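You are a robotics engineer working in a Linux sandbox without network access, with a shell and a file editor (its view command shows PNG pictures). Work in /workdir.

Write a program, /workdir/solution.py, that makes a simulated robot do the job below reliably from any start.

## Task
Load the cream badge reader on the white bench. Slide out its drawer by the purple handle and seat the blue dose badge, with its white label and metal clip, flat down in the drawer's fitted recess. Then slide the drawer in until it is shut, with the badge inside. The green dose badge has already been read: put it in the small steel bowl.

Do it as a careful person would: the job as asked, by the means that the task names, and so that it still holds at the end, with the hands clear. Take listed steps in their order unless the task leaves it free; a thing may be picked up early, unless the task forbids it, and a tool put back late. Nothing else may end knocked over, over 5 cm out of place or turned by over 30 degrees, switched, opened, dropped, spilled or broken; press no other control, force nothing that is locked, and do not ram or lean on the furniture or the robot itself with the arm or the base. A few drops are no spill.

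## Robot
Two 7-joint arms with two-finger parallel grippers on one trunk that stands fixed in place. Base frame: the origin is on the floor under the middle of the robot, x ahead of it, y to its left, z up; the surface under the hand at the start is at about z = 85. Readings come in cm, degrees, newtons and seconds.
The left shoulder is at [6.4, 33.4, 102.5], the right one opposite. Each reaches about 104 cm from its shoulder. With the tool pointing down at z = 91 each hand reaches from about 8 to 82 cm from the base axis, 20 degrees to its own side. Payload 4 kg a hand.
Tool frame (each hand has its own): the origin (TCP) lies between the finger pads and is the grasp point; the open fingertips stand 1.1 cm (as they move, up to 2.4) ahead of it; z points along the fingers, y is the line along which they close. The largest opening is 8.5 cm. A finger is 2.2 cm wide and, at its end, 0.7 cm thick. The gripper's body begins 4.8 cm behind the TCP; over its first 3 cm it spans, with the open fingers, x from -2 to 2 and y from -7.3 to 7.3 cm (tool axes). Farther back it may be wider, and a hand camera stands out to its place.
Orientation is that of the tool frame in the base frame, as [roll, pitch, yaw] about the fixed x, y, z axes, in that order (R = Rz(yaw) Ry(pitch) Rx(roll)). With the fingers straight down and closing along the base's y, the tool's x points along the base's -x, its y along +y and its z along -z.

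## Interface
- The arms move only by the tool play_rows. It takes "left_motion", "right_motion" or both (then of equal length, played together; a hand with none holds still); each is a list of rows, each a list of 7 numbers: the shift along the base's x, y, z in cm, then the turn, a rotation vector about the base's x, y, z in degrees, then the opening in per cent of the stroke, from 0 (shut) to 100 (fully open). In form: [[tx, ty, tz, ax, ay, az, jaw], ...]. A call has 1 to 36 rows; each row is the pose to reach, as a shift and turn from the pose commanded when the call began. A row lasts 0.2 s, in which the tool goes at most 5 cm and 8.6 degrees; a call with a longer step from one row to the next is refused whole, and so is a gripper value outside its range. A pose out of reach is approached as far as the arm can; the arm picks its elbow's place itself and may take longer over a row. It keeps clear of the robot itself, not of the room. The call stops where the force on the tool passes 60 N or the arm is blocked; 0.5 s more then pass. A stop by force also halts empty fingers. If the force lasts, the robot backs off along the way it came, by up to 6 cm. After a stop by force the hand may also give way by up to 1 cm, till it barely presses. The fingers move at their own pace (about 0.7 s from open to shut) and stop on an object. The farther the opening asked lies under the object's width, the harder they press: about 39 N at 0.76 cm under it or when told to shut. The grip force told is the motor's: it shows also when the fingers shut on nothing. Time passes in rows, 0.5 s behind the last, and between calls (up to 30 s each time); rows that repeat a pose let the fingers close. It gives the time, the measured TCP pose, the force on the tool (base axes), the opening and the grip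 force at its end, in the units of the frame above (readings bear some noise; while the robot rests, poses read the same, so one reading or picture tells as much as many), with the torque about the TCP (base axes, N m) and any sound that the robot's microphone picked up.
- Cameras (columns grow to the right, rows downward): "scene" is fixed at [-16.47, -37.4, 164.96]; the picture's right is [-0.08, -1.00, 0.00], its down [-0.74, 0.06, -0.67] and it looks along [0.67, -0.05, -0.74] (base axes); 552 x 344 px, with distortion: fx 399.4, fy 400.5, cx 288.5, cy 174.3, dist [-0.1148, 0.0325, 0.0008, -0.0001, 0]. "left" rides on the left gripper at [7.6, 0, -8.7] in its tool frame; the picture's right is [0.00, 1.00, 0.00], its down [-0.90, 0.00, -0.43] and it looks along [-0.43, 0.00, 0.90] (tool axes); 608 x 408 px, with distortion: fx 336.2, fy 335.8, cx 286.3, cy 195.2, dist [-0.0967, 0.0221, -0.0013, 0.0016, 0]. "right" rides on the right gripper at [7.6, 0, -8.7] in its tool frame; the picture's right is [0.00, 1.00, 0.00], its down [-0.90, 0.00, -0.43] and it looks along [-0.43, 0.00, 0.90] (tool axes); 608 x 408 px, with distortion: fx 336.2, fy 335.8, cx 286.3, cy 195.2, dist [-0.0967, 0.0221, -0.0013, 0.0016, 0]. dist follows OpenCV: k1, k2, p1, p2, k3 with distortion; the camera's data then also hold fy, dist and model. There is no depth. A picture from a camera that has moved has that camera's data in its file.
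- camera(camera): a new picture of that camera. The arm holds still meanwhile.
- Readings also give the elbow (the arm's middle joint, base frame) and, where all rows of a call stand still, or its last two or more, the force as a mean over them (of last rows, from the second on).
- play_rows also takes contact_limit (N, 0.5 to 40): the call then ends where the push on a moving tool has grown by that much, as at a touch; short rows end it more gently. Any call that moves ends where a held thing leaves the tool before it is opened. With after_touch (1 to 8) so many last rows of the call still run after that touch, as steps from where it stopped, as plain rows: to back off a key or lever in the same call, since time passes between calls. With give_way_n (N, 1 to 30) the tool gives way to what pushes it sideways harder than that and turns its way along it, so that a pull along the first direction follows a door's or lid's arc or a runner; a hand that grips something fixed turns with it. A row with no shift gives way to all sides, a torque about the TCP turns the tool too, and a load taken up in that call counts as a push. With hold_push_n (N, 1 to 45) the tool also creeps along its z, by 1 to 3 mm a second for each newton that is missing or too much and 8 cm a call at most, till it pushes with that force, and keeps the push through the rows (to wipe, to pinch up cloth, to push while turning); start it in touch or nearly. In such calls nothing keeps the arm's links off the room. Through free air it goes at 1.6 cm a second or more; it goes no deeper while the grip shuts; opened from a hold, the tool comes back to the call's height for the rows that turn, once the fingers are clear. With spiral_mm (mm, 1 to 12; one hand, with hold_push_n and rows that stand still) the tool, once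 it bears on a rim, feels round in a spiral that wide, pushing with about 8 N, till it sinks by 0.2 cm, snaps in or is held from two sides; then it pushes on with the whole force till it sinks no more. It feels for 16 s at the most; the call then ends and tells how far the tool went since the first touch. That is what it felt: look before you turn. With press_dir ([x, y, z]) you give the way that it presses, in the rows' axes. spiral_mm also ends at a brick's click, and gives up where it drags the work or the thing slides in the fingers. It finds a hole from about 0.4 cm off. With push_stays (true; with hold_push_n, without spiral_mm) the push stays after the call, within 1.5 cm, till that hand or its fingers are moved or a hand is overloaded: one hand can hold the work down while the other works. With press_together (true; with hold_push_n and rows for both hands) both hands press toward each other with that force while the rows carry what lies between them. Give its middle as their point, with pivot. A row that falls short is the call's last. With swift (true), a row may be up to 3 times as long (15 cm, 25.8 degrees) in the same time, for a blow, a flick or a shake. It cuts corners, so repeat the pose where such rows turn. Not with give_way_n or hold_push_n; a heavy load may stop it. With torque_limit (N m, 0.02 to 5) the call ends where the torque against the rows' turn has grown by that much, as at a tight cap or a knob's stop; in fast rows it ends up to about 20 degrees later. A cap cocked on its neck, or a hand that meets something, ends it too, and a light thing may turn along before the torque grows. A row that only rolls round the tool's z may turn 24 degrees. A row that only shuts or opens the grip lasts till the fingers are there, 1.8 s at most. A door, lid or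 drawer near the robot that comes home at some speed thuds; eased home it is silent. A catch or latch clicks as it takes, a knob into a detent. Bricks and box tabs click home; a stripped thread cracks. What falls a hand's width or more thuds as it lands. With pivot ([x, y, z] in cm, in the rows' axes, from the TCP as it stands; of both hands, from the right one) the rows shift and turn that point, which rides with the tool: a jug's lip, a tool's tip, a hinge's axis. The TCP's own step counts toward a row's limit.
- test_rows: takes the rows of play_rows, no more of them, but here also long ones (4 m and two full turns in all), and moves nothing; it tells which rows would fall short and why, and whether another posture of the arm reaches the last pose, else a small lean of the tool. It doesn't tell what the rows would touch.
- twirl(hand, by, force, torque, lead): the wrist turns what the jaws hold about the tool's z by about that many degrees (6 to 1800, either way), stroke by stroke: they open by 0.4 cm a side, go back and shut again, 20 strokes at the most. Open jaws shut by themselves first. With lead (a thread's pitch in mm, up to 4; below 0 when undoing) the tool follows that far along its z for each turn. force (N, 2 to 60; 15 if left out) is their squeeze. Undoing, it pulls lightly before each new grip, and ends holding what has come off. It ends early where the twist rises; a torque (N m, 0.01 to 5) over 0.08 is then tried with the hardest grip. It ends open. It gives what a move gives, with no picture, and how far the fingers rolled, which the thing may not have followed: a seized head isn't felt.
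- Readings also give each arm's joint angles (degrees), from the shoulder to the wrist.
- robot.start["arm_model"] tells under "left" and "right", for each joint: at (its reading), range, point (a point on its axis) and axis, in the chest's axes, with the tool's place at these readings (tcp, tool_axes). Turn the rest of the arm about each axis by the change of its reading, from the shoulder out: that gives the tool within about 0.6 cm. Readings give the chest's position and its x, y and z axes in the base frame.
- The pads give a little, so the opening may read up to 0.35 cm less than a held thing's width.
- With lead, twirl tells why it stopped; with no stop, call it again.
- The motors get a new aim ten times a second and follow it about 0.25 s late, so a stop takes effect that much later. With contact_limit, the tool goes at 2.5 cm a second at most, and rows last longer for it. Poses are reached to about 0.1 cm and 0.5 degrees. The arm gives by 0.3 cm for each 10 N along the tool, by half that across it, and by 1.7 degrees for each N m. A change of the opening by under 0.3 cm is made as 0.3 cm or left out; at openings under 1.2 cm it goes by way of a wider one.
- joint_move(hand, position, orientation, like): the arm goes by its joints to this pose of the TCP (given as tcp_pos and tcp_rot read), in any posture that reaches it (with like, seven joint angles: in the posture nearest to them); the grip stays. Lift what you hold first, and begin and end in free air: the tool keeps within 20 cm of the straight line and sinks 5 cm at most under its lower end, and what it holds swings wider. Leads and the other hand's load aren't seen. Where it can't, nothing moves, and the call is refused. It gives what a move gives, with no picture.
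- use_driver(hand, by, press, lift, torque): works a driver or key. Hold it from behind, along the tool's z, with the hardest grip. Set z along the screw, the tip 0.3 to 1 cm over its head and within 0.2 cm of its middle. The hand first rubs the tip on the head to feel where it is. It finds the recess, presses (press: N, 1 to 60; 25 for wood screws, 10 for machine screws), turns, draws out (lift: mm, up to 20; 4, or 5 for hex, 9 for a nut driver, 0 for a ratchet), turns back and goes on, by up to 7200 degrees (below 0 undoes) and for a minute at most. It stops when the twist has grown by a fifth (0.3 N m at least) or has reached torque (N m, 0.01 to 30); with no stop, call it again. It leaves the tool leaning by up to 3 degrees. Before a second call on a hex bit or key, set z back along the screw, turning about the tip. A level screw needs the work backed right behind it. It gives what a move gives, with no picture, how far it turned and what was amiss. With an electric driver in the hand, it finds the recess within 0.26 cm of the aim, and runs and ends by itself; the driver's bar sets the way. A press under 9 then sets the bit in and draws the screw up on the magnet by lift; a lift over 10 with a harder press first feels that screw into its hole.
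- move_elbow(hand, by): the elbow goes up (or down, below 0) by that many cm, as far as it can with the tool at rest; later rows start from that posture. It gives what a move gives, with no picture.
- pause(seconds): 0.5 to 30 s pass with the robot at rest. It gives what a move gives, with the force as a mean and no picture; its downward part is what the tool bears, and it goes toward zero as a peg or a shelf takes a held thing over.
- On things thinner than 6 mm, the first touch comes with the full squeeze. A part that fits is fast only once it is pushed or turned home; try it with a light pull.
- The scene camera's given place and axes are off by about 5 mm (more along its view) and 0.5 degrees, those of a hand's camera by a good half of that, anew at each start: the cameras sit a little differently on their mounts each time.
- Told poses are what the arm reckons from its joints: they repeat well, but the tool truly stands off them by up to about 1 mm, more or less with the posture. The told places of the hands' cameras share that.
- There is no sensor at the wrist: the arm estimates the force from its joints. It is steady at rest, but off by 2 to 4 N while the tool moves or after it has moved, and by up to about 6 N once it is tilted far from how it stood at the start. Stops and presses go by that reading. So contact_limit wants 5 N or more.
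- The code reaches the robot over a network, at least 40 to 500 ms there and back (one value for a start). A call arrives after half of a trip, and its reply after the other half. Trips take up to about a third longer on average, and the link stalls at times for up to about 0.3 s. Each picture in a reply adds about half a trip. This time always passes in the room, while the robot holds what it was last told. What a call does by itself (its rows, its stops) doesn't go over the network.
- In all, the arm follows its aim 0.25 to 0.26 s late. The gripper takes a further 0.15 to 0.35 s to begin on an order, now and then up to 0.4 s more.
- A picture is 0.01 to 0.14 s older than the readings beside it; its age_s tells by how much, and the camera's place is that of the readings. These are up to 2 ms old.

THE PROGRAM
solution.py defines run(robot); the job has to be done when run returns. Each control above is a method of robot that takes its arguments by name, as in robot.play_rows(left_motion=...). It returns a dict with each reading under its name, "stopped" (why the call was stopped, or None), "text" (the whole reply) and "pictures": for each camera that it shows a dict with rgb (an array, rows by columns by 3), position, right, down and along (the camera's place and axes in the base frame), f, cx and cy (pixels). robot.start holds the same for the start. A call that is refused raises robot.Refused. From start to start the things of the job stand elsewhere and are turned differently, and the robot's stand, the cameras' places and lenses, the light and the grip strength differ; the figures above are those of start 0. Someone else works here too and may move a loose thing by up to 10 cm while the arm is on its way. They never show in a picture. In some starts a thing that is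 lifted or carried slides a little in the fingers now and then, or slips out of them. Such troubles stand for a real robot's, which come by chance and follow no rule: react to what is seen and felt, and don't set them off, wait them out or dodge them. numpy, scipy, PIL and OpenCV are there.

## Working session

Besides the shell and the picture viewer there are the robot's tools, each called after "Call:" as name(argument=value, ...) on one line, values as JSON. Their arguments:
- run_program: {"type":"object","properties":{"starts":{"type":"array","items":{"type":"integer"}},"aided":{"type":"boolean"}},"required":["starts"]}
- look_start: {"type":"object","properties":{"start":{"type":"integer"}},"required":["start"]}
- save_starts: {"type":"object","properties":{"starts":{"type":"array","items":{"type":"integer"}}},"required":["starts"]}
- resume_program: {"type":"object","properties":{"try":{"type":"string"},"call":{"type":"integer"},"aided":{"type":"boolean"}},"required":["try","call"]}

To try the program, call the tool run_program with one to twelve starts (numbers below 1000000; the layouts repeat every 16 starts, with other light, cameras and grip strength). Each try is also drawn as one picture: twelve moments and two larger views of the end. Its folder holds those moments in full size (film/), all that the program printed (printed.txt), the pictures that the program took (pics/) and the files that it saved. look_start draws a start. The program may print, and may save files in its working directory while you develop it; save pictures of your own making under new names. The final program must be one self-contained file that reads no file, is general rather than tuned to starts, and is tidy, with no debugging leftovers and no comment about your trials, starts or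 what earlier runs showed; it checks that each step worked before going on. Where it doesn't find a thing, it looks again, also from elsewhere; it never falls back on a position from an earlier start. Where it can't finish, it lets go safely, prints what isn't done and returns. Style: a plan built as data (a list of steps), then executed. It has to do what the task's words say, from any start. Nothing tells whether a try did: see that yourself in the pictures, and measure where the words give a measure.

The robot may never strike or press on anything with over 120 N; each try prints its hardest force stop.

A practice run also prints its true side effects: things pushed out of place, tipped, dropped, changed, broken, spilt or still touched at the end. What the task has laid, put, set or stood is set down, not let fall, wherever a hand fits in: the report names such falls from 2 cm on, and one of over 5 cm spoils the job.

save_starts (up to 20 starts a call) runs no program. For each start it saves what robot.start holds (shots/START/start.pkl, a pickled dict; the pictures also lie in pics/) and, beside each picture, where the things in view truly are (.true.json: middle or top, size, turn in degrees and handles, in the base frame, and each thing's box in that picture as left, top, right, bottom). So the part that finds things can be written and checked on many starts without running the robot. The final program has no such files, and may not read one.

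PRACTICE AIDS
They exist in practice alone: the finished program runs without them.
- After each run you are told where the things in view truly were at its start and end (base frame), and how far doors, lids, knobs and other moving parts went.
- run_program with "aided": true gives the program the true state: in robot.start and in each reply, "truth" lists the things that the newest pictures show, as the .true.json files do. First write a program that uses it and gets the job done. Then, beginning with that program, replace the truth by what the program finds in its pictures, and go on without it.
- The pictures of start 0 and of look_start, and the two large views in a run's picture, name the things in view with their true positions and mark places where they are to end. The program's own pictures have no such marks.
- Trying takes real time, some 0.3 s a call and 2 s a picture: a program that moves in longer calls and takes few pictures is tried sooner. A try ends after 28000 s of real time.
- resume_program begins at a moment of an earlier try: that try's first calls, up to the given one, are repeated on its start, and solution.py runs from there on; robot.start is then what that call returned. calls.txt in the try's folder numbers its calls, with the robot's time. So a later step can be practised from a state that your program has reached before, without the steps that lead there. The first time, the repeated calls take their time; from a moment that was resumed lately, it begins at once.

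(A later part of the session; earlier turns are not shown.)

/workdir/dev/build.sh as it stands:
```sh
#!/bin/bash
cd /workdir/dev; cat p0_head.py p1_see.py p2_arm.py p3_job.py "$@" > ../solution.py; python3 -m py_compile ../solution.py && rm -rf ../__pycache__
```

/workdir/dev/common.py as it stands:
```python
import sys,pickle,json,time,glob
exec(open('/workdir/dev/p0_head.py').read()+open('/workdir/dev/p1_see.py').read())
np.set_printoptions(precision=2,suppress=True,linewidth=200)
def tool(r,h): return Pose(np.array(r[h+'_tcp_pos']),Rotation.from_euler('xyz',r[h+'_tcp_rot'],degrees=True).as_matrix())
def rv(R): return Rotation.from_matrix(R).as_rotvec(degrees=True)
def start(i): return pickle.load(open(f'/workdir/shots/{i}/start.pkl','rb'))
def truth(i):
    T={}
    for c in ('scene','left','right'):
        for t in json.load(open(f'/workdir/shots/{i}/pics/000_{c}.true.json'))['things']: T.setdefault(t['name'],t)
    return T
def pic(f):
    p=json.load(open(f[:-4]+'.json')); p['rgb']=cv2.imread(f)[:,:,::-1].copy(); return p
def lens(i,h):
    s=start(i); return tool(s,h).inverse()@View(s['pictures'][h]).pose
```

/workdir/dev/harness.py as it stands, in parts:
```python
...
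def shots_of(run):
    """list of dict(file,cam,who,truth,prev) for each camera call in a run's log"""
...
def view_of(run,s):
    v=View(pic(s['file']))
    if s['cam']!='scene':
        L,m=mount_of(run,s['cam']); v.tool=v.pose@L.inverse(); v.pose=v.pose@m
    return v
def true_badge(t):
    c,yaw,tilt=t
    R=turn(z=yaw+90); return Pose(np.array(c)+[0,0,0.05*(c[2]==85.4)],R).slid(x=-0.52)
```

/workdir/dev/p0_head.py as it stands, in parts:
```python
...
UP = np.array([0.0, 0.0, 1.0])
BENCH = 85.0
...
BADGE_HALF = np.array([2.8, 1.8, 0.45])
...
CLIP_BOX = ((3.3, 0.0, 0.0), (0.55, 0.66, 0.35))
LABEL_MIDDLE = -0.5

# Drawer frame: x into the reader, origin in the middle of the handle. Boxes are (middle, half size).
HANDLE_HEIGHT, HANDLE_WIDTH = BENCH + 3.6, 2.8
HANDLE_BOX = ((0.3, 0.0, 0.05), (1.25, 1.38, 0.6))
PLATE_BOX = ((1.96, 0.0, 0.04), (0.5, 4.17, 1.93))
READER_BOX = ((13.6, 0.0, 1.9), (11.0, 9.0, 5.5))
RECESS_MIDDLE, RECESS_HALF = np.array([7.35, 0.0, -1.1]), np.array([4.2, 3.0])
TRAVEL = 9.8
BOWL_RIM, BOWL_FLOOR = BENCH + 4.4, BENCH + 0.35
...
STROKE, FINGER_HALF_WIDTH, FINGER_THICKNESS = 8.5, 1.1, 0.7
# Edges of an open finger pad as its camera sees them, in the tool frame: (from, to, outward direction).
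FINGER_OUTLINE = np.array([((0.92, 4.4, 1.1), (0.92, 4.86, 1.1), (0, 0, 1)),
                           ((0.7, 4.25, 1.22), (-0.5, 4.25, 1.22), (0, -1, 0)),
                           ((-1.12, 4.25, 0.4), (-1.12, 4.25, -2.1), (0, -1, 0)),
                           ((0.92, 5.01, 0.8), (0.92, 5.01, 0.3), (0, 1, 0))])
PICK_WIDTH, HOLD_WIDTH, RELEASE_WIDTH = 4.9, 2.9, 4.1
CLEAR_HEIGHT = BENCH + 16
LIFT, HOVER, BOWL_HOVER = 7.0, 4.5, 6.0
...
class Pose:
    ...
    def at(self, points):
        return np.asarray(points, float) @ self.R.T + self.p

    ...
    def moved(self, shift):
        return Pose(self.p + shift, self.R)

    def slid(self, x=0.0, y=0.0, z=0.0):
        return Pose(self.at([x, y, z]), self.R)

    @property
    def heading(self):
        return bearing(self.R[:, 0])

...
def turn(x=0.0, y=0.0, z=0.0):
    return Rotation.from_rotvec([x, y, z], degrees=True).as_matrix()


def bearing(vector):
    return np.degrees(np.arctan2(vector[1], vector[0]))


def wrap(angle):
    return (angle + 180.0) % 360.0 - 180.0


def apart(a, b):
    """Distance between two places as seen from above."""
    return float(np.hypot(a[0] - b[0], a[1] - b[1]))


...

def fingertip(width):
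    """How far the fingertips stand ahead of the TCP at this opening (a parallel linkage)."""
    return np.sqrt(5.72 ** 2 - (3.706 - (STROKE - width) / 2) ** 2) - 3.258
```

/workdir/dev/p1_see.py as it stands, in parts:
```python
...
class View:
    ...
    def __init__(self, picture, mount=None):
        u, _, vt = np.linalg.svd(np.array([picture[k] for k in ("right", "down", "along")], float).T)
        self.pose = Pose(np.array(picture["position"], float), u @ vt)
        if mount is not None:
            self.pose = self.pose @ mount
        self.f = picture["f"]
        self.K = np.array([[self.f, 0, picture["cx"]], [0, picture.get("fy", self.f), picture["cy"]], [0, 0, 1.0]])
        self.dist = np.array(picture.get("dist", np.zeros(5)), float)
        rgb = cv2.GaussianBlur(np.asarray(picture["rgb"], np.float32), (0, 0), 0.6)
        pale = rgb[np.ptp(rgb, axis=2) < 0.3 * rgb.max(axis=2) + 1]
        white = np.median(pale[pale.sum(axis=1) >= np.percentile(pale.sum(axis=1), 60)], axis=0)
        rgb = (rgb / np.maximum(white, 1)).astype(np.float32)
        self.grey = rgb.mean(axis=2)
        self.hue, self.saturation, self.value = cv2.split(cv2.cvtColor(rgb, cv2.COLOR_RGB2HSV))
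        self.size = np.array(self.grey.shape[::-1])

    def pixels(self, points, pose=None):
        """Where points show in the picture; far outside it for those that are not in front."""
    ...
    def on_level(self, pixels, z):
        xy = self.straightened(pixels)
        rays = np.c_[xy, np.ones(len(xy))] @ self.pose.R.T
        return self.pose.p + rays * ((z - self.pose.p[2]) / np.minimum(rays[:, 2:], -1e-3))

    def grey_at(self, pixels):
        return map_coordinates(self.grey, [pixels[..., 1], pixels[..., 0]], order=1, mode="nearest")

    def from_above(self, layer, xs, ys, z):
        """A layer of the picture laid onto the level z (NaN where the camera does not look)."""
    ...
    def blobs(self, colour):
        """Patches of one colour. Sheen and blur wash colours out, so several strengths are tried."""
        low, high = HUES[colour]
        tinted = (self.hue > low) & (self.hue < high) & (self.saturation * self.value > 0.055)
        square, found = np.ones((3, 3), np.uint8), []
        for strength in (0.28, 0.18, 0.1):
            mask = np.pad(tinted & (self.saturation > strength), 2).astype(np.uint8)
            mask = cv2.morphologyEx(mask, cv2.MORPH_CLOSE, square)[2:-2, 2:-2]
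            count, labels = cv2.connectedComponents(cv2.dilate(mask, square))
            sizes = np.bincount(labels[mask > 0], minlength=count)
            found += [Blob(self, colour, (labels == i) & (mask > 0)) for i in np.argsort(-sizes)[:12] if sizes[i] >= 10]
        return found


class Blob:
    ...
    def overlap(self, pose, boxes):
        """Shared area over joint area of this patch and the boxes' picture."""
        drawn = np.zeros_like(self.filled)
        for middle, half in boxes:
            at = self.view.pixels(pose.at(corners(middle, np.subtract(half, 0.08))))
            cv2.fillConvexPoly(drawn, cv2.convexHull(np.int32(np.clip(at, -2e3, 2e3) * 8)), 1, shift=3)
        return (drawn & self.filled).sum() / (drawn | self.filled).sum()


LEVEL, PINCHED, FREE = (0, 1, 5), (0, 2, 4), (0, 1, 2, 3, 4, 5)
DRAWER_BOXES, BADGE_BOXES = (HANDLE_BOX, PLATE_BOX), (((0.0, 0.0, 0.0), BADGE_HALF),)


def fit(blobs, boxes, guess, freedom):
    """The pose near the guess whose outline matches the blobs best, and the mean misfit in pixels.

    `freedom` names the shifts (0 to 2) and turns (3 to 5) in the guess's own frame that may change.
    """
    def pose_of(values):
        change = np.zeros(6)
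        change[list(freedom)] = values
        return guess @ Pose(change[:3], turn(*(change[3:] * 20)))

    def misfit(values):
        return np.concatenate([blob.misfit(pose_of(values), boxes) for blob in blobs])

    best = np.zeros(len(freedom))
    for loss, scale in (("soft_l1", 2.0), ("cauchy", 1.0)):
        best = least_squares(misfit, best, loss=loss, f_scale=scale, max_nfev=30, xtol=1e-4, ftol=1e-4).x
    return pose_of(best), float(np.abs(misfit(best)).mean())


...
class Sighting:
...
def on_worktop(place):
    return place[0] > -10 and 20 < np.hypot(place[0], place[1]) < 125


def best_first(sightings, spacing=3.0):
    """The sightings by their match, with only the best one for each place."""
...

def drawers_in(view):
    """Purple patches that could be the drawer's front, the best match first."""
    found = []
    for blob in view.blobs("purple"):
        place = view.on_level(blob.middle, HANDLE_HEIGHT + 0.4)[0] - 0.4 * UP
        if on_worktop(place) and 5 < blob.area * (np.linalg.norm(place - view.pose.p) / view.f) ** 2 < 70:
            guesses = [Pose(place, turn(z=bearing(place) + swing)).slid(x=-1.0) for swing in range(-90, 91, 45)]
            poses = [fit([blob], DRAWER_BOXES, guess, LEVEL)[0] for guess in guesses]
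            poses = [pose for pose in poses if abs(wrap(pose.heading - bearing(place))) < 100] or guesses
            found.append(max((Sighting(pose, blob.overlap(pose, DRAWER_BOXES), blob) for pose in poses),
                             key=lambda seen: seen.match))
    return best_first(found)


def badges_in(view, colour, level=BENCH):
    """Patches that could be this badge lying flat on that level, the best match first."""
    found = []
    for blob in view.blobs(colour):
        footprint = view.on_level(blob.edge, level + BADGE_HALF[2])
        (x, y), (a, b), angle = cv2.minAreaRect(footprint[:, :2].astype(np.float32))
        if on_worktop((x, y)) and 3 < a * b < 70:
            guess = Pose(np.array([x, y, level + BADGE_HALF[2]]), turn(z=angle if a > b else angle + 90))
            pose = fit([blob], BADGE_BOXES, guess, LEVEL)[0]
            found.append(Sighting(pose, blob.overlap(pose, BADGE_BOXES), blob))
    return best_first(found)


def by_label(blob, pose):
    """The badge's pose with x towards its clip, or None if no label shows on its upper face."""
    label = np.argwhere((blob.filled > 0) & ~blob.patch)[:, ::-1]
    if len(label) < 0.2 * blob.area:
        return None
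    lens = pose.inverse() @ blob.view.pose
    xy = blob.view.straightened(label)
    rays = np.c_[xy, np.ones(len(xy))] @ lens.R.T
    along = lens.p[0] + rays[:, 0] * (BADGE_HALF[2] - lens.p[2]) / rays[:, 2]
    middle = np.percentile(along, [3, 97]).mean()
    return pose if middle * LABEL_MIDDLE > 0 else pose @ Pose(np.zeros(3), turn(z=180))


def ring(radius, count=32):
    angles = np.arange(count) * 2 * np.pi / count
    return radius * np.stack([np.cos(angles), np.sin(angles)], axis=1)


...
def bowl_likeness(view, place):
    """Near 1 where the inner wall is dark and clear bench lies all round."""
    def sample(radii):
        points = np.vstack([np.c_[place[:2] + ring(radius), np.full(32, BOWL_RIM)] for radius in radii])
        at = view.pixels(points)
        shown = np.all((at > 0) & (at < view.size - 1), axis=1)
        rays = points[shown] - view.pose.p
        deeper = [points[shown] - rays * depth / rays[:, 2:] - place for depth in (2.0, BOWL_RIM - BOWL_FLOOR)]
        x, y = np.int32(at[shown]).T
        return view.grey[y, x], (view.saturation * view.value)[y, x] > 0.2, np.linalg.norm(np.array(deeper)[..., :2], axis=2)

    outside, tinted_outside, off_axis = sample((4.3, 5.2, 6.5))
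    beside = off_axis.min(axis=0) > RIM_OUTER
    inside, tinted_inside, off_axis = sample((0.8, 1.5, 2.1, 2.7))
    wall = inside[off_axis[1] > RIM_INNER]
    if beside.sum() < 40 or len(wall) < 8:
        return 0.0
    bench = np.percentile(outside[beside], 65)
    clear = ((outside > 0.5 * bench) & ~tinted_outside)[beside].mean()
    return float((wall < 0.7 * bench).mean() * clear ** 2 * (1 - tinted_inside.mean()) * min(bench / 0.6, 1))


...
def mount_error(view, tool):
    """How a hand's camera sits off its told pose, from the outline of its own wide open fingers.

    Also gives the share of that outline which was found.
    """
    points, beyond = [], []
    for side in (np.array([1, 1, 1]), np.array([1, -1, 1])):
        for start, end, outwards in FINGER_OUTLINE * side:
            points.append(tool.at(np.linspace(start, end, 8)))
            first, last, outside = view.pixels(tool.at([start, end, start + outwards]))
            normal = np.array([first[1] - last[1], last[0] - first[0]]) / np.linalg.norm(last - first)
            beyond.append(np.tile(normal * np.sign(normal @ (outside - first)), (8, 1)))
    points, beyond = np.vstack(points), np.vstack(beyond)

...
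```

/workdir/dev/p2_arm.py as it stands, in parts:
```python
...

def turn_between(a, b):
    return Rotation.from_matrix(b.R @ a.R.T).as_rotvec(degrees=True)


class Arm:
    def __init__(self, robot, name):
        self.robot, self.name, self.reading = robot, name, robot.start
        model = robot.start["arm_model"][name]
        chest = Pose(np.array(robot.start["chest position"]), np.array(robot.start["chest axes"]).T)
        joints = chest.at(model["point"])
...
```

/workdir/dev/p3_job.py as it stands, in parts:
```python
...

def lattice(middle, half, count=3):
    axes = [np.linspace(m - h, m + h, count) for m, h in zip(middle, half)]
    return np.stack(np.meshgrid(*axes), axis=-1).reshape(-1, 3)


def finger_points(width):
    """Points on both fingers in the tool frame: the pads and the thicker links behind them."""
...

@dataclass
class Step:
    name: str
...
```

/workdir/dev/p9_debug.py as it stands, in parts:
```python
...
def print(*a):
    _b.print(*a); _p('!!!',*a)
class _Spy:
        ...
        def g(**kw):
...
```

```bash
cd /workdir/dev; cp p0_head.py /tmp/p0_old.py; cp p1_see.py /tmp/p1_old.py; cp p2_arm.py /tmp/p2_old.py; cp p3_job.py /tmp/p3_old.py
python3 - <<'E'
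p='p0_head.py'; s=open(p).read()
s=s.replace('''LABEL_MIDDLE = -0.5
''','''LABEL_CORNERS = np.array([(-2.2, -1.4, 0.45), (-2.2, 1.4, 0.45), (1.4, 1.4, 0.45), (1.4, -1.4, 0.45)])
# Outlines are lists of (from, to, outward direction).
LABEL_OUTLINE = np.array([((-2.2, -1.2, 0.45), (-2.2, 1.2, 0.45), (-1, 0, 0)),
                          ((1.4, -1.2, 0.45), (1.4, 1.2, 0.45), (1, 0, 0)),
                          ((-2.0, -1.4, 0.45), (1.2, -1.4, 0.45), (0, -1, 0)),
                          ((-2.0, 1.4, 0.45), (1.2, 1.4, 0.45), (0, 1, 0))])
''')
s=s.replace('''RECESS_MIDDLE, RECESS_HALF''','''TRAY_BOXES = (((7.2, 0.0, -1.35), (4.75, 3.4, 0.25)),
              ((7.2, 3.2, -0.72), (4.75, 0.2, 0.38)), ((7.2, -3.2, -0.72), (4.75, 0.2, 0.38)),
              ((2.8, 0.0, -0.72), (0.35, 3.4, 0.38)), ((11.75, 0.0, -0.72), (0.2, 3.4, 0.38)))
RECESS_MIDDLE, RECESS_HALF''',1)
s=s.replace("# Edges of an open finger pad as its camera sees them, in the tool frame: (from, to, outward direction).","# An open finger pad as its camera sees it, in the tool frame.")
s=s.replace("PICK_WIDTH, HOLD_WIDTH, RELEASE_WIDTH = 4.9, 2.9, 4.1\n","SQUEEZE, RELEASE_GAP = 0.7, 0.5\n")
s=s.replace('''    def slid(self, x=0.0, y=0.0, z=0.0):
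        return Pose(self.at([x, y, z]), self.R)
''','''    def slid(self, x=0.0, y=0.0, z=0.0):
        return Pose(self.at([x, y, z]), self.R)

    def turned(self, x=0.0, y=0.0, z=0.0):
        return Pose(self.p, self.R @ turn(x, y, z))
''')
s=s.replace('''def bearing(vector):''','''def turn_between(a, b):
    return Rotation.from_matrix(b.R @ a.R.T).as_rotvec(degrees=True)


def unit(vector):
    return vector / max(np.linalg.norm(vector), 1e-9)


def bearing(vector):''')
s=s.replace('''def fingertip(width):''','''def lattice(middle, half, count=3):
    axes = [np.linspace(m - h, m + h, count) for m, h in zip(middle, half)]
    return np.stack(np.meshgrid(*axes), axis=-1).reshape(-1, 3)


def fingertip(width):''')
open(p,'w').write(s)

p='p1_see.py'; s=open(p).read()
s=s.replace('''        self.size = np.array''','''        self.chroma = self.saturation * self.value
        self.size = np.array''')
s=s.replace('''    def grey_at(self, pixels):
        return map_coordinates(self.grey, [pixels[..., 1], pixels[..., 0]], order=1, mode="nearest")

''','''    def along(self, pose, outline, count):
        """Points along an outline, and the outward normal that each has in the picture."""
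        normals = []
        for start, end, outwards in outline:
            first, last, outside = self.pixels(pose.at([start, end, start + outwards]))
            normal = unit(np.array([first[1] - last[1], last[0] - first[0]]))
            normals += [normal * np.sign(normal @ (outside - first))] * count
        return np.vstack([np.linspace(start, end, count) for start, end, _ in outline]), np.array(normals)

''')
s=s.replace("(self.saturation * self.value > 0.055)","(self.chroma > 0.055)").replace("(view.saturation * view.value)[y, x]","view.chroma[y, x]")
s=s.replace('''LEVEL, PINCHED, FREE = (0, 1, 5), (0, 2, 4), (0, 1, 2, 3, 4, 5)
DRAWER_BOXES, BADGE_BOXES = (HANDLE_BOX, PLATE_BOX), (((0.0, 0.0, 0.0), BADGE_HALF),)
''','''# The shifts (0 to 2) and turns (3 to 5) in a pose's own frame that a fit may change.
LEVEL, FREE = (0, 1, 5), (0, 1, 2, 3, 4, 5)
DRAWER_BOXES, BADGE_BOXES = (HANDLE_BOX, PLATE_BOX), (((0.0, 0.0, 0.0), BADGE_HALF),)
BADGE_POINTS = np.vstack([lattice(*BADGE_BOXES[0], 9), lattice(*CLIP_BOX)])
''')
a=s.index('def fit(blobs'); b=s.index('@dataclass\nclass Sighting')
s=s[:a]+'''def adjust(guess, freedom, misfit):
    """The pose near the guess with the least misfit, outliers counting little."""
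    def pose_of(values):
        change = np.zeros(6)
        change[list(freedom)] = values
        return guess @ Pose(change[:3], turn(*(change[3:] * 20)))

    best = np.zeros(len(freedom))
    for loss, scale in (("soft_l1", 2.0), ("cauchy", 1.0)):
        best = least_squares(lambda values: misfit(pose_of(values)), best, loss=loss, f_scale=scale,
                             max_nfev=30, xtol=1e-4, ftol=1e-4).x
    return pose_of(best)


def sample(layer, pixels):
    return map_coordinates(layer, [pixels[..., 1], pixels[..., 0]], order=1, mode="nearest")


def steepest(rise_at, pixels, normals, reach):
    """For each pixel the place along its normal with the steepest rise, and that rise."""
    offsets = np.arange(-reach, reach + 0.05, 0.1)
    rises = rise_at(pixels + offsets[:, None, None] * normals)
    return pixels + offsets[rises.argmax(axis=0), None] * normals, rises.max(axis=0)


'''+s[b:]
s=s.replace('''        return (drawn & self.filled).sum() / (drawn | self.filled).sum()
''','''        return (drawn & self.filled).sum() / (drawn | self.filled).sum()

    def fit(self, boxes, guess, freedom):
        pose = adjust(guess, freedom, lambda pose: self.misfit(pose, boxes))
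        return Sighting(pose, self.overlap(pose, boxes), self)
''')
a=s.index('def drawers_in'); b=s.index('def ring(')
s=s[:a]+'''def drawers_in(view):
    """Purple patches that could be the drawer's front, the best match first."""
    found = []
    for blob in view.blobs("purple"):
        place = view.on_level(blob.middle, HANDLE_HEIGHT + 0.4)[0] - 0.4 * UP
        if on_worktop(place) and 5 < blob.area * (np.linalg.norm(place - view.pose.p) / view.f) ** 2 < 70:
            guesses = [Pose(place, turn(z=bearing(place) + swing)).slid(x=-1.0) for swing in range(-90, 91, 45)]
            fits = [blob.fit(DRAWER_BOXES, guess, LEVEL) for guess in guesses]
            found += [seen for seen in fits if abs(wrap(seen.pose.heading - bearing(place))) < 100]
    return best_first(found)


def badges_in(view, colour, level=BENCH):
    """Patches that could be this badge lying flat on that level, the best match first."""
    found = []
    for blob in view.blobs(colour):
        footprint = view.on_level(blob.edge, level + BADGE_HALF[2])
        (x, y), (a, b), angle = cv2.minAreaRect(footprint[:, :2].astype(np.float32))
        if on_worktop((x, y)) and 3 < a * b < 70:
            guess = Pose(np.array([x, y, level + BADGE_HALF[2]]), turn(z=angle if a > b else angle + 90))
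            found.append(blob.fit(BADGE_BOXES, guess, LEVEL))
    return best_first(found)


def label_guesses(blob):
    """Poses of a badge whose label would fill the hole in this patch."""
    view = blob.view
    hole = cv2.morphologyEx(blob.filled * ~blob.patch, cv2.MORPH_OPEN, np.ones((3, 3), np.uint8))
    contours, _ = cv2.findContours(hole, cv2.RETR_EXTERNAL, cv2.CHAIN_APPROX_SIMPLE)
    hull = cv2.convexHull(max(contours, key=cv2.contourArea)) if contours else ()
    if len(hull) < 4 or cv2.contourArea(hull) < 0.15 * blob.area:
        return []
    quad = cv2.approxPolyN(hull, 4).reshape(-1, 2).astype(float)
    guesses = []
    for first in range(4):
        _, turns, places, _ = cv2.solvePnPGeneric(LABEL_CORNERS, np.roll(quad, first, axis=0), view.K, view.dist,
                                                  flags=cv2.SOLVEPNP_IPPE)
        guesses += [view.pose @ Pose(place[:, 0], cv2.Rodrigues(vector)[0]) for vector, place in zip(turns, places)]
    return [guess for guess in guesses if np.isfinite(guess.p).all() and blob.overlap(guess, BADGE_BOXES) > 0.5]


def on_label(view, pose, freedom):
    """The badge's exact pose from the edges of its label, with the share of those edges that agree."""
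    for reach in (6, 3, 1.5):
        points, normals = view.along(pose, LABEL_OUTLINE, 12)
        edge, rise = steepest(lambda at: sample(view.chroma, at + normals) - sample(view.chroma, at - normals),
                              view.pixels(pose.at(points)), normals, reach)

        def misfit(pose):
            return ((view.pixels(pose.at(points)) - edge) * normals).sum(axis=1)[rise > 0.03]

        if (rise > 0.03).mean() < 0.4:
            return Sighting(pose, 0.0)
        pose = adjust(pose, freedom, misfit)
    return Sighting(pose, (np.abs(misfit(pose)) < 0.8).sum() / len(points))


def labelled_badge(view, colour, expected=None):
    """The badge's pose in any attitude, if a close view shows its label."""
    found = []
    for blob in [blob for blob in view.blobs(colour) if blob.area > 500]:
        for guess in label_guesses(blob) + ([] if expected is None else [expected]):
            seen = on_label(view, guess, FREE)
            overlap = blob.overlap(seen.pose, BADGE_BOXES)
            if seen.match > 0.65 and overlap > 0.6 and BENCH - 0.5 < seen.pose.p[2]:
                surprise = seen.pose.tilt if expected is None else np.linalg.norm(turn_between(seen.pose, expected))
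                found.append(Sighting(seen.pose, seen.match + overlap - surprise / 400))
    return best_first(found)[0].pose if found else None


def upturned_badge(view, colour, near):
    """The pose of a badge near that place that shows its plain back; its clip may be at either end."""
    levels = (BENCH, HANDLE_HEIGHT + RECESS_MIDDLE[2], BOWL_RIM)
    found = best_first([seen for level in levels for seen in badges_in(view, colour, level)
                        if seen.blob.whole and seen.blob.patch.sum() > 0.7 * seen.blob.area and apart(seen.pose.p, near) < 15])
    if found and found[0].match < 0.9:
        found = best_first([found[0].blob.fit(BADGE_BOXES, found[0].pose.moved(UP).turned(x, y), FREE)
                            for x, y in ((30, 0), (-30, 0), (0, 30), (0, -30))])
    return found[0].pose.turned(x=180) if found and found[0].match > 0.85 and found[0].pose.p[2] > BENCH else None


def lies_on(badge, level):
    return badge.tilt < 6 and abs(badge.p[2] - BADGE_HALF[2] - level) < 0.4


'''+s[b:]
a=s.index('    points, beyond = [], []')
s=s[:a]+'''    points, normals = view.along(tool, np.vstack([FINGER_OUTLINE, FINGER_OUTLINE * [1, -1, 1]]), 8)
    points = tool.at(points)

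    def rise_at(pixels, gap=1.0):
        dark, pale = sample(view.grey, pixels - gap * normals), sample(view.grey, pixels + gap * normals)
        return (pale - dark) * (dark < 0.6)

    def mount_of(values):
        return Pose(values[:3], turn(*values[3:]))

    def misfit(values):
        gaps = ((view.pixels(points, view.pose @ mount_of(values)) - edge) * normals).sum(axis=1)
        return np.r_[gaps[rise > 0.1], values[:3] / 0.5, values[3:] / 0.35]

    shifts = np.stack(np.meshgrid(np.arange(-20, 21), np.arange(-20, 21)), axis=-1).reshape(-1, 1, 2)
    expected, best = view.pixels(points), np.zeros(6)
    expected = expected + shifts[np.clip(rise_at(expected + shifts, 3.0), -0.3, 0.3).sum(axis=1).argmax()]
    for _ in range(2):
        edge, rise = steepest(rise_at, expected, normals, 6)
        best = least_squares(misfit, best, loss="soft_l1").x
        expected = view.pixels(points, view.pose @ mount_of(best))
    return mount_of(best), float((np.abs(misfit(best)[:-6]) < 1.2).sum() / len(points))
'''
s=s.replace("    def sample(radii):","    def rings(radii):").replace("= sample((4.3","= rings((4.3").replace("= sample((0.8","= rings((0.8")
open(p,'w').write(s)
E
cat > t_lab.py <<'E'
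from harness import *
import sys
for run in sys.argv[1:]:
    rows=[]
    for s in shots_of(run):
        if s['cam']=='scene': continue
        v=view_of(run,s)
        for col in ('blue','green'):
            t0=time.time(); P=labelled_badge(v,col); dt=time.time()-t0
            T=s['truth'].get(col)
            if T is None:
                if P is not None: print('FALSE',s['file'],col,P.p)
                continue
            d=np.linalg.norm(np.array(T[0])-v.pose.p); px=v.pixels(np.array(T[0]))
            if P is None:
                if d<33 and 30<px[0]<570 and 30<px[1]<380: print('  miss',run,s['file'][-13:],s['who'][-25:],col,f'd {d:.0f}',px.round(),T)
                continue
            e=P.at([.52,0,0])-T[0]-[0,0,.05*(T[0][2]==85.4)]
            rows.append((d,*e,P.tilt-T[2],wrap(P.heading-90-T[1]),dt))
            if np.abs(e).max()>.45 or abs(rows[-1][4])>6 or abs(rows[-1][5])>5: print('  off',run,s['file'][-13:],col,np.array(rows[-1]),px.round())
    r=np.array(rows)
    for lo,hi in ((0,20),(20,30),(30,99)):
        k=(r[:,0]>lo)&(r[:,0]<=hi)
        if k.any(): print(run,lo,k.sum(),'max',np.abs(r[k,1:]).max(0))
E
python3 t_lab.py 007_start1 007_start2 007_start3 007_start5 007_start6
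```

```text
  off 007_start1 032_right.png blue [  27.16   -1.57   -0.81    1.06  170.27 -179.57    0.35] [293. 154.]
  off 007_start1 032_right.png green [  29.91   -1.35   -1.22    0.87  127.78 -177.33    0.27] [268. 266.]
  miss 007_start1 038_right.png seat_blue/pick_up blue d 19 [288. 251.] ([22.6, -60.9, 85.4], -67.0, 0)
  off 007_start1 038_right.png green [ 21.03   0.63  -2.53   2.88  95.64 -91.06   0.09] [110. 234.]
  off 007_start1 046_right.png blue [ 13.55  -0.11   0.1    3.53 127.13 -69.75   0.04] [292. 263.]
  miss 007_start1 049_right.png _module_as_main/seat_blue blue d 13 [293. 265.] ([35.0, -84.7, 89.8], -138.0, 7)
  miss 007_start1 057_right.png _module_as_main/is_seated blue d 19 [289. 254.] ([35.1, -84.6, 87.9], -139.0, 0)
  off 007_start1 063_right.png blue [  20.08   -1.68    1.66    3.44  129.72 -112.84    0.51] [288.  80.]
  miss 007_start1 075_right.png slide_in/leave_handle blue d 20 [294.  91.] ([41.5, -92.0, 87.9], -139.0, 0)
  off 007_start1 085_right.png green [  27.26   -1.27   -1.01    1.18  141.59 -174.99    0.38] [292. 153.]
  miss 007_start1 090_right.png bowl_green/pick_up green d 19 [289. 263.] ([19.3, -51.4, 85.4], -68.0, 0)
  miss 007_start1 099_right.png module_as_main/bowl_green green d 14 [289. 247.] ([53.0, -37.9, 94.4], -7.0, 60)
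  miss 007_start1 110_right.png is_in_bowl/look_at green d 25 [288. 157.] ([53.0, -37.9, 88.1], -9.0, 46)
007_start1 0 1 max [  0.11   0.1    3.53 127.13  69.75   0.04]
007_start1 20 5 max [  1.68   2.53   3.44 170.27 179.57   0.51]
  off 007_start2 034_right.png blue [  27.04   -0.79   -1.76    1.85  155.96 -179.13    0.38] [282. 132.]
  off 007_start2 034_right.png green [ 33.57   1.11   1.11   0.17   0.66 179.74   0.41] [ 49. 128.]
  miss 007_start2 039_right.png seat_blue/pick_up blue d 18 [289. 238.] ([64.3, -18.1, 85.4], -14.0, 0)
  miss 007_start2 047_right.png _module_as_main/seat_blue blue d 13 [290. 245.] ([72.3, -26.2, 92.4], -85.0, 1)
  off 007_start2 051_right.png blue [ 13.2   -0.33  -0.16   2.8  124.43 -68.71   0.22] [290. 244.]
  off 007_start2 069_right.png blue [  27.04   -0.74   -1.75    1.5   159.77 -179.58    0.38] [281. 135.]
  off 007_start2 069_right.png green [ 33.62   1.07   1.05   0.24   0.62 179.71   0.37] [ 49. 129.]
  miss 007_start2 074_right.png seat_blue/pick_up blue d 18 [291. 238.] ([64.3, -18.1, 85.4], -14.0, 0)
  miss 007_start2 081_right.png _module_as_main/seat_blue blue d 13 [288. 245.] ([72.2, -26.1, 92.4], -86.0, 1)
  miss 007_start2 085_right.png _module_as_main/seat_blue blue d 13 [289. 244.] ([86.3, -25.2, 90.1], -86.0, 4)
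  miss 007_start2 092_right.png _module_as_main/is_seated blue d 18 [289. 229.] ([86.3, -25.2, 87.9], -86.0, 0)
  off 007_start2 098_right.png blue [  20.1    -2.39   -0.37    3.09  129.96 -113.37    0.37] [288.  65.]
  miss 007_start2 109_right.png slide_in/leave_handle blue d 20 [282.  70.] ([96.0, -24.5, 87.9], -86.0, 0)
  off 007_start2 /122_left.png green [ 27.14  -0.22   0.11   1.39 162.81  -0.33   0.33] [292. 144.]
  miss 007_start2 /127_left.png bowl_green/pick_up green d 19 [286. 256.] ([60.3, 0.9, 85.4], 141.0, 0)
  miss 007_start2 /135_left.png module_as_main/bowl_green green d 14 [283. 234.] ([53.3, 32.2, 94.3], 149.0, 60)
  miss 007_start2 /145_left.png is_in_bowl/look_at green d 25 [285. 154.] ([53.3, 32.1, 88.1], 151.0, 47)
007_start2 0 1 max [  0.33   0.16   2.8  124.43  68.71   0.22]
007_start2 20 4 max [  2.39   1.76   3.09 162.81 179.58   0.38]
007_start2 30 2 max [  1.11   1.11   0.24   0.66 179.74   0.41]
  off 007_start3 033_right.png blue [ 27.33   0.34   0.63   6.75 124.25  73.53   0.26] [324. 134.]
  off 007_start3 033_right.png green [ 31.55   0.23   0.61  -0.6  145.88  14.68   0.23] [170. 357.]
  miss 007_start3 038_right.png seat_blue/pick_up blue d 18 [292. 257.] ([29.1, -67.9, 85.4], 2.0, 0)
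  miss 007_start3 046_right.png _module_as_main/seat_blue blue d 13 [293. 285.] ([27.4, -76.2, 92.5], 43.0, 0)
  miss 007_start3 050_right.png _module_as_main/seat_blue blue d 13 [293. 284.] ([36.8, -86.5, 90.0], 42.0, 3)
  miss 007_start3 058_right.png _module_as_main/is_seated blue d 18 [290. 254.] ([36.8, -86.4, 87.9], 42.0, 0)
  miss 007_start3 064_right.png slide_in/take_handle blue d 20 [291.  81.] ([36.8, -86.4, 87.9], 42.0, 0)
  miss 007_start3 076_right.png slide_in/leave_handle blue d 20 [290.  87.] ([43.4, -93.7, 87.9], 42.0, 0)
  off 007_start3 086_right.png green [ 27.25   0.31   0.16   1.73 160.75   2.12   0.33] [314. 156.]
  miss 007_start3 091_right.png bowl_green/pick_up green d 19 [292. 265.] ([35.5, -46.6, 85.4], 126.0, 0)
  miss 007_start3 100_right.png module_as_main/bowl_green green d 14 [293. 244.] ([49.1, -33.6, 94.4], 119.0, 60)
  miss 007_start3 111_right.png is_in_bowl/look_at green d 25 [294. 156.] ([48.9, -33.9, 88.2], 118.0, 48)
007_start3 20 2 max [  0.34   0.63   6.75 160.75  73.53   0.33]
007_start3 30 1 max [  0.23   0.61   0.6  145.88  14.68   0.23]
  off 007_start5 /031_left.png blue [ 27.34  -1.15  -0.94   6.05 131.31 -88.17   0.28] [291. 149.]
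  off 007_start5 /031_left.png green [ 31.99   3.72  -1.27   5.36 146.15 105.28   0.36] [244. 391.]
  off 007_start5 /034_left.png blue [ 18.76  -1.35  -0.53   4.53 130.84 -93.01   0.17] [285. 276.]
  off 007_start5 /050_left.png blue [ 31.97  -1.32  -1.16   0.82 173.79 179.64   0.42] [178.  23.]
  off 007_start5 /050_left.png green [ 31.74   3.4   -0.66   4.77  35.44 -77.32   0.29] [241. 385.]
  off 007_start5 /053_left.png blue [  27.37   -1.49   -0.49    7.95  122.68 -100.04    0.35] [283. 141.]
  off 007_start5 /058_left.png blue [ 18.77  -0.94  -1.06   4.47 131.31 -93.69   0.15] [286. 276.]
  miss 007_start5 /066_left.png _module_as_main/seat_blue blue d 14 [284. 251.] ([82.1, 30.1, 92.4], -39.0, 0)
  miss 007_start5 /069_left.png _module_as_main/seat_blue blue d 14 [284. 251.] ([90.8, 41.0, 90.2], -38.0, 1)
  off 007_start5 /077_left.png blue [ 18.06  -0.83  -1.25   4.79 129.96 -92.6    0.19] [285. 270.]
  off 007_start5 /083_left.png blue [ 22.48   2.51   1.52  -2.16 135.29 -80.47   0.46] [284. 113.]
  miss 007_start5 /095_left.png slide_in/leave_handle blue d 23 [284. 113.] ([97.0, 48.8, 87.9], -39.0, 0)
  off 007_start5 /101_left.png green [ 42.86  -2.38   4.98   8.01 174.44  91.95   0.1 ] [599. 124.]
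  off 007_start5 /105_left.png green [ 27.17   0.37  -0.58   6.32 130.02  99.41   0.19] [297. 158.]
  miss 007_start5 /108_left.png bowl_green/pick_up green d 19 [285. 244.] ([50.0, 28.7, 85.4], 102.0, 0)
  miss 007_start5 /117_left.png module_as_main/bowl_green green d 14 [285. 241.] ([38.6, 56.0, 94.5], 94.0, 60)
  miss 007_start5 /128_left.png is_in_bowl/look_at green d 25 [289. 154.] ([38.7, 55.9, 88.1], 95.0, 46)
007_start5 0 3 max [  1.35   1.25   4.79 131.31  93.69   0.19]
007_start5 20 4 max [  2.51   1.52   7.95 135.29 100.04   0.46]
007_start5 30 4 max [  3.72   4.98   8.01 174.44 179.64   0.42]
  off 007_start6 034_right.png blue [ 27.34  -1.71  -0.83   5.89 124.87 -80.09   0.23] [287. 144.]
  miss 007_start6 034_right.png inspect/look_at green d 28 [197. 162.] ([57.5, -19.0, 85.4], 103.0, 0)
  miss 007_start6 038_right.png seat_blue/pick_up blue d 19 [284. 244.] ([59.9, -26.0, 85.4], -99.0, 0)
  miss 007_start6 038_right.png seat_blue/pick_up green d 20 [167. 307.] ([57.5, -19.0, 85.4], 103.0, 0)
  miss 007_start6 046_right.png _module_as_main/seat_blue blue d 14 [282. 255.] ([72.3, -35.6, 92.4], -94.0, 0)
  miss 007_start6 050_right.png _module_as_main/seat_blue blue d 14 [280. 255.] ([86.3, -36.4, 90.2], -94.0, 1)
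  miss 007_start6 058_right.png _module_as_main/is_seated blue d 19 [282. 241.] ([86.3, -36.4, 87.9], -93.0, 0)
  off 007_start6 064_right.png blue [  20.38   -2.68   -0.08    3.53  127.62 -117.48    0.4 ] [283.  75.]
  miss 007_start6 075_right.png slide_in/leave_handle blue d 20 [280.  78.] ([96.0, -37.0, 87.9], -93.0, 0)
  miss 007_start6 098_right.png inspect/look_at green d 27 [286. 158.] ([57.5, -19.0, 85.4], 103.0, 0)
  miss 007_start6 101_right.png bowl_green/pick_up green d 19 [283. 259.] ([57.5, -19.0, 85.4], 103.0, 0)
  miss 007_start6 110_right.png module_as_main/bowl_green green d 14 [280. 241.] ([57.1, 8.5, 94.3], 9.0, 60)
  miss 007_start6 121_right.png is_in_bowl/look_at green d 25 [277. 156.] ([57.2, 8.6, 88.2], 8.0, 49)
007_start6 20 2 max [  2.68   0.83   5.89 127.62 117.48   0.4 ]
```

```bash
cd /workdir/dev; sed -i 's/^LABEL_CORNERS = .*/LABEL_CORNERS = np.array([(-2.2, -1.4, 0.45), (-2.2, 1.4, 0.45), (1.4, 1.4, 0.45), (1.4, -1.4, 0.45)])/' p0_head.py
python3 - <<'E'
p='p1_see.py'; s=open(p).read()
s=s.replace('''    quad = cv2.approxPolyN(hull, 4).reshape(-1, 2).astype(float)
''','''    quad = cv2.convexHull(cv2.approxPolyN(hull, 4), clockwise=False).reshape(-1, 2).astype(float)
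''')
s=s.replace("    for first in range(4):\n","    for first in range(4) if len(quad) == 4 else ():\n")
open(p,'w').write(s)
E
cat > m10.py <<'E'
from harness import *
s=[s for s in shots_of('007_start1') if '038_' in s['file']][0]; v=view_of('007_start1',s)
for b in v.blobs('blue'):
    if b.area>500:
        print(b.area,b.patch.sum(),[(g.p.round(1),round(g.tilt),round(g.heading),round(b.overlap(g,BADGE_BOXES),2)) for g in label_guesses(b)])
        hole = cv2.morphologyEx(b.filled * ~b.patch, cv2.MORPH_OPEN, np.ones((3, 3), np.uint8))
        c=max(cv2.findContours(hole, cv2.RETR_EXTERNAL, cv2.CHAIN_APPROX_SIMPLE)[0],key=cv2.contourArea)
        print(cv2.approxPolyN(cv2.convexHull(c),4).reshape(-1,2).tolist(), v.pixels(true_badge(s['truth']['blue']).at(LABEL_CORNERS)).round().tolist())
E
python3 m10.py
```

```text
6792 3086 [(array([ 22.3, -60.8,  90.4]), 81, 128, np.float64(0.5))]
[[314, 234], [314, 301], [262, 301], [262, 232]] [[313.0, 304.0], [260.0, 303.0], [262.0, 235.0], [314.0, 236.0]]
7001 3366 []
[[315, 234], [313, 301], [262, 301], [262, 234]] [[313.0, 304.0], [260.0, 303.0], [262.0, 235.0], [314.0, 236.0]]
7147 3688 [(array([ 22.3, -60.8,  90. ]), 80, 127, np.float64(0.5)), (array([ 22.3, -61.1,  85.6]), 152, -70, np.float64(0.5))]
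[[313, 235], [313, 300], [263, 300], [263, 233]] [[313.0, 304.0], [260.0, 303.0], [262.0, 235.0], [314.0, 236.0]]
```

```bash
cd /workdir/dev; python3 - <<'E'
p='p1_see.py'; s=open(p).read()
s=s.replace('''    quad = cv2.convexHull(cv2.approxPolyN(hull, 4), clockwise=False).reshape(-1, 2).astype(float)
''','''    quad = cv2.approxPolyN(hull, 4).reshape(-1, 2).astype(float)
''')
s=s.replace("    for first in range(4) if len(quad) == 4 else ():\n","    for first in range(4):\n")
s=s.replace('''        guesses += [view.pose @ Pose(place[:, 0], cv2.Rodrigues(vector)[0]) for vector, place in zip(turns, places)]
''','''        guesses += [(view.pose @ Pose(place[:, 0], cv2.Rodrigues(vector)[0])).slid(z=-BADGE_HALF[2])
                    for vector, place in zip(turns, places)]
''')
open(p,'w').write(s)
E
sed -i 's/^LABEL_CORNERS = .*/LABEL_CORNERS = np.array([(-2.2, -1.4, 0.0), (-2.2, 1.4, 0.0), (1.4, 1.4, 0.0), (1.4, -1.4, 0.0)])/' p0_head.py; python3 m10.py;  python3 t_lab.py 007_start1 007_start2 007_start3 007_start5 007_start6 | grep -v leave_handle | head -40
```

```text
6792 3086 [(array([ 22.2, -60.5,  89.8]), 53, 103, np.float64(0.53)), (array([ 22.3, -61. ,  89.3]), 54, 123, np.float64(0.61)), (array([ 21.5, -61.4,  85.6]), 16, -156, np.float64(0.7)), (array([ 21.5, -61.4,  85.5]), 9, -156, np.float64(0.73)), (array([ 22.3, -61. ,  89.2]), 53, -77, np.float64(0.61)), (array([ 22.6, -61.4,  89.9]), 54, -57, np.float64(0.52)), (array([ 22.2, -61.1,  85.4]), 16, 24, np.float64(0.94)), (array([ 22.3, -61.1,  85.4]), 9, 24, np.float64(0.96))]
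[[314, 234], [314, 301], [262, 301], [262, 232]] [[313.0, 302.0], [261.0, 301.0], [262.0, 235.0], [314.0, 236.0]]
7001 3366 [(array([ 22.1, -60.6,  89.6]), 52, 104, np.float64(0.53)), (array([ 22.2, -61.1,  89. ]), 53, 124, np.float64(0.61)), (array([ 21.5, -61.4,  85.3]), 6, -157, np.float64(0.72)), (array([ 21.4, -61.5,  85.5]), 18, -157, np.float64(0.68)), (array([ 22.3, -61. ,  89. ]), 52, -76, np.float64(0.61)), (array([ 22.5, -61.5,  89.7]), 53, -56, np.float64(0.52)), (array([ 22.2, -61.1,  85.3]), 6, 23, np.float64(0.93)), (array([ 22.1, -61.2,  85.2]), 18, 23, np.float64(0.9))]
[[315, 234], [313, 301], [262, 301], [262, 234]] [[313.0, 302.0], [261.0, 301.0], [262.0, 235.0], [314.0, 236.0]]
7147 3688 [(array([ 22.1, -60.6,  89.4]), 53, 103, np.float64(0.52)), (array([ 22.3, -61.1,  88.8]), 54, 123, np.float64(0.63)), (array([ 21.4, -61.4,  85. ]), 16, -156, np.float64(0.68)), (array([ 21.5, -61.5,  84.9]), 12, -156, np.float64(0.69)), (array([ 22.2, -61. ,  88.8]), 53, -77, np.float64(0.63)), (array([ 22.5, -61.5,  89.5]), 54, -57, np.float64(0.52)), (array([ 22.1, -61.1,  84.8]), 16, 24, np.float64(0.88)), (array([ 22.2, -61.2,  84.9]), 12, 24, np.float64(0.88))]
[[313, 235], [313, 300], [263, 300], [263, 233]] [[313.0, 302.0], [261.0, 301.0], [262.0, 235.0], [314.0, 236.0]]
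007_start1 0 6 max [0.16 0.05 0.17 2.3  0.74 0.45]
007_start1 20 6 max [0.21 0.16 0.4  2.25 0.85 0.53]
  off 007_start2 034_right.png blue [27.04 -0.1  -0.03  0.49  3.23  0.84  0.37] [282. 132.]
  off 007_start2 069_right.png blue [27.04 -0.12 -0.    0.45  2.25  0.35  0.43] [281. 135.]
  off 007_start2 /118_left.png green [44.11 -0.38  0.77  0.46  1.15 -0.63  0.35] [600.  69.]
  off 007_start2 /122_left.png green [27.14 -0.09  0.02  0.47  2.16 -0.26  0.39] [292. 144.]
007_start2 0 9 max [0.12 0.09 0.34 4.77 0.55 0.46]
007_start2 20 5 max [0.17 0.08 0.49 3.23 1.21 0.43]
007_start2 30 3 max [0.38 0.77 0.46 1.15 0.63 0.35]
  off 007_start3 010_right.png blue [ 30.94   0.43  -1.96   2.85  84.34 -33.29   0.61] [241. 410.]
  off 007_start3 027_right.png blue [ 21.99   0.18  -2.39   1.4   96.06 -42.82   0.59] [167. 422.]
  miss 007_start3 033_right.png inspect/look_at green d 32 [170. 357.] ([35.5, -46.6, 85.4], 126.0, 0)
007_start3 0 6 max [0.11 0.1  0.34 3.06 1.18 0.57]
007_start3 20 5 max [ 0.18  2.39  1.4  96.06 42.82  0.59]
007_start3 30 1 max [ 0.43  1.96  2.85 84.34 33.29  0.61]
  off 007_start5 /031_left.png blue [27.34  0.04  0.12  0.55  6.37  0.77  0.39] [291. 149.]
  off 007_start5 /050_left.png green [31.74  0.43 -0.17  0.51  1.58  0.14  0.34] [241. 385.]
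  off 007_start5 /053_left.png blue [27.37  0.    0.08  0.73  5.68  0.04  0.39] [283. 141.]
  off 007_start5 /101_left.png green [42.86 -0.45  0.73  0.86  6.38  0.26  0.45] [599. 124.]
  off 007_start5 /105_left.png green [27.17 -0.01  0.08  0.48  7.66  0.71  0.39] [297. 158.]
  off 007_start5 /108_left.png green [18.73  0.04  0.07  0.29  8.43  0.03  0.49] [285. 244.]
  off 007_start5 /128_left.png green [25.48 -0.21  0.03  0.61  6.28 -0.68  0.1 ] [289. 154.]
007_start5 0 7 max [0.13 0.09 0.36 8.43 0.87 0.49]
007_start5 20 5 max [0.21 0.25 0.73 7.66 0.77 0.43]
007_start5 30 4 max [0.45 0.73 0.86 6.38 0.3  0.45]
  miss 007_start6 038_right.png seat_blue/pick_up green d 20 [167. 307.] ([57.5, -19.0, 85.4], 103.0, 0)
007_start6 0 6 max [0.07 0.1  0.3  5.05 0.69 0.46]
007_start6 20 5 max [0.13 0.08 0.33 5.51 2.04 0.42]
```

```bash
cd /workdir/dev; cat > m11.py <<'E'
from harness import *
import pickle
data=[]
for run in ['006_none','007_start1','007_start2','007_start3','007_start4','007_start5','007_start6'][1:]:
    for s in shots_of(run)[:24]:
        if s['cam']=='scene' or 'handle' in s['who']: continue
        v=view_of(run,s)
        for col in ('blue','green'):
            T=s['truth'].get(col)
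            if T is None: continue
            d=np.linalg.norm(np.array(T[0])-v.pose.p); px=v.pixels(np.array(T[0]))
            if d<29 and 200<px[0]<400 and 60<px[1]<330:
                P=labelled_badge(v,col)
                if P is not None: data.append((run,s['file'],v,col,T,P,d))
def test(name,mk,off=0.0,gap=1.0):
    rows=[]
    for run,f,v,col,T,P,d in data:
        layer=mk(v); pose=P
        for reach in (1.5,1.5):
            pts,nrm=v.along(pose,LABEL_OUTLINE,16)
            edge,rise=steepest(lambda at: sample(layer,at+gap*nrm)-sample(layer,at-gap*nrm), v.pixels(pose.at(pts)),nrm,reach)
            pose=adjust(pose,FREE,lambda p:((v.pixels(p.at(pts))-edge)*nrm).sum(1)+off)
        e=pose.at([.52,0,0])-T[0]-[0,0,.05*(T[0][2] in(85.4,87.9))]
        rows.append((d,e[2],pose.tilt-T[2]))
    r=np.array(rows)
    print(name,off,' | '.join(f'n{k.sum()} z {r[k,1].mean():.2f}±{r[k,1].std():.2f} tilt rms {np.sqrt((r[k,2]**2).mean()):.1f} max {abs(r[k,2]).max():.1f}' for k in [(r[:,0]>lo)&(r[:,0]<=hi) for lo,hi in((0,16),(16,21),(21,30))]))
mn=lambda v:v.value*(1-v.saturation)
test('chroma',lambda v:v.chroma); test('chroma',lambda v:v.chroma,0.3); test('chroma',lambda v:v.chroma,0.3,1.5)
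test('min',lambda v:-mn(v)); test('min',lambda v:-mn(v),0.3); test('minlin',lambda v:-mn(v)**2.2); test('sat',lambda v:v.saturation); test('sat',lambda v:v.saturation,.5)
test('chromalin',lambda v:v.value**2.2-mn(v)**2.2);test('chromalin',lambda v:v.value**2.2-mn(v)**2.2,0,1.5)
E
python3 m11.py
```

```text
chroma 0.0 n25 z 0.03±0.08 tilt rms 1.3 max 3.4 | n21 z 0.21±0.11 tilt rms 3.8 max 9.5 | n21 z 0.36±0.22 tilt rms 3.5 max 8.5
chroma 0.3 n25 z -0.07±0.08 tilt rms 1.3 max 3.0 | n21 z 0.01±0.10 tilt rms 3.8 max 8.8 | n21 z -0.02±0.26 tilt rms 4.2 max 9.0
chroma 0.3 n25 z -0.09±0.10 tilt rms 1.6 max 2.7 | n21 z -0.01±0.12 tilt rms 3.3 max 7.8 | n21 z -0.06±0.27 tilt rms 4.3 max 9.0
min 0.0 n25 z 0.00±0.08 tilt rms 1.3 max 2.6 | n21 z 0.08±0.09 tilt rms 4.4 max 14.6 | n21 z 0.29±0.15 tilt rms 3.8 max 10.3
min 0.3 n25 z -0.10±0.07 tilt rms 1.2 max 2.5 | n21 z -0.13±0.09 tilt rms 4.4 max 13.9 | n21 z -0.13±0.16 tilt rms 3.5 max 10.9
minlin 0.0 n25 z -0.20±0.09 tilt rms 2.0 max 3.8 | n21 z -0.21±0.08 tilt rms 3.9 max 7.5 | n21 z -0.26±0.15 tilt rms 3.2 max 10.8
sat 0.0 n25 z 0.16±0.08 tilt rms 1.7 max 2.8 | n21 z 0.39±0.17 tilt rms 4.0 max 7.2 | n21 z 0.82±0.16 tilt rms 3.3 max 7.9
sat 0.5 n25 z -0.01±0.08 tilt rms 1.4 max 3.1 | n21 z 0.07±0.17 tilt rms 4.2 max 8.9 | n21 z 0.19±0.17 tilt rms 3.0 max 8.6
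chromalin 0.0 n25 z -0.43±0.14 tilt rms 2.5 max 6.1 | n21 z -0.65±0.14 tilt rms 3.7 max 8.5 | n21 z -1.18±0.21 tilt rms 4.3 max 7.9
chromalin 0 n25 z -0.46±0.18 tilt rms 3.6 max 6.2 | n21 z -0.61±0.17 tilt rms 5.2 max 10.2 | n21 z -1.21±0.32 tilt rms 5.2 max 11.7
```

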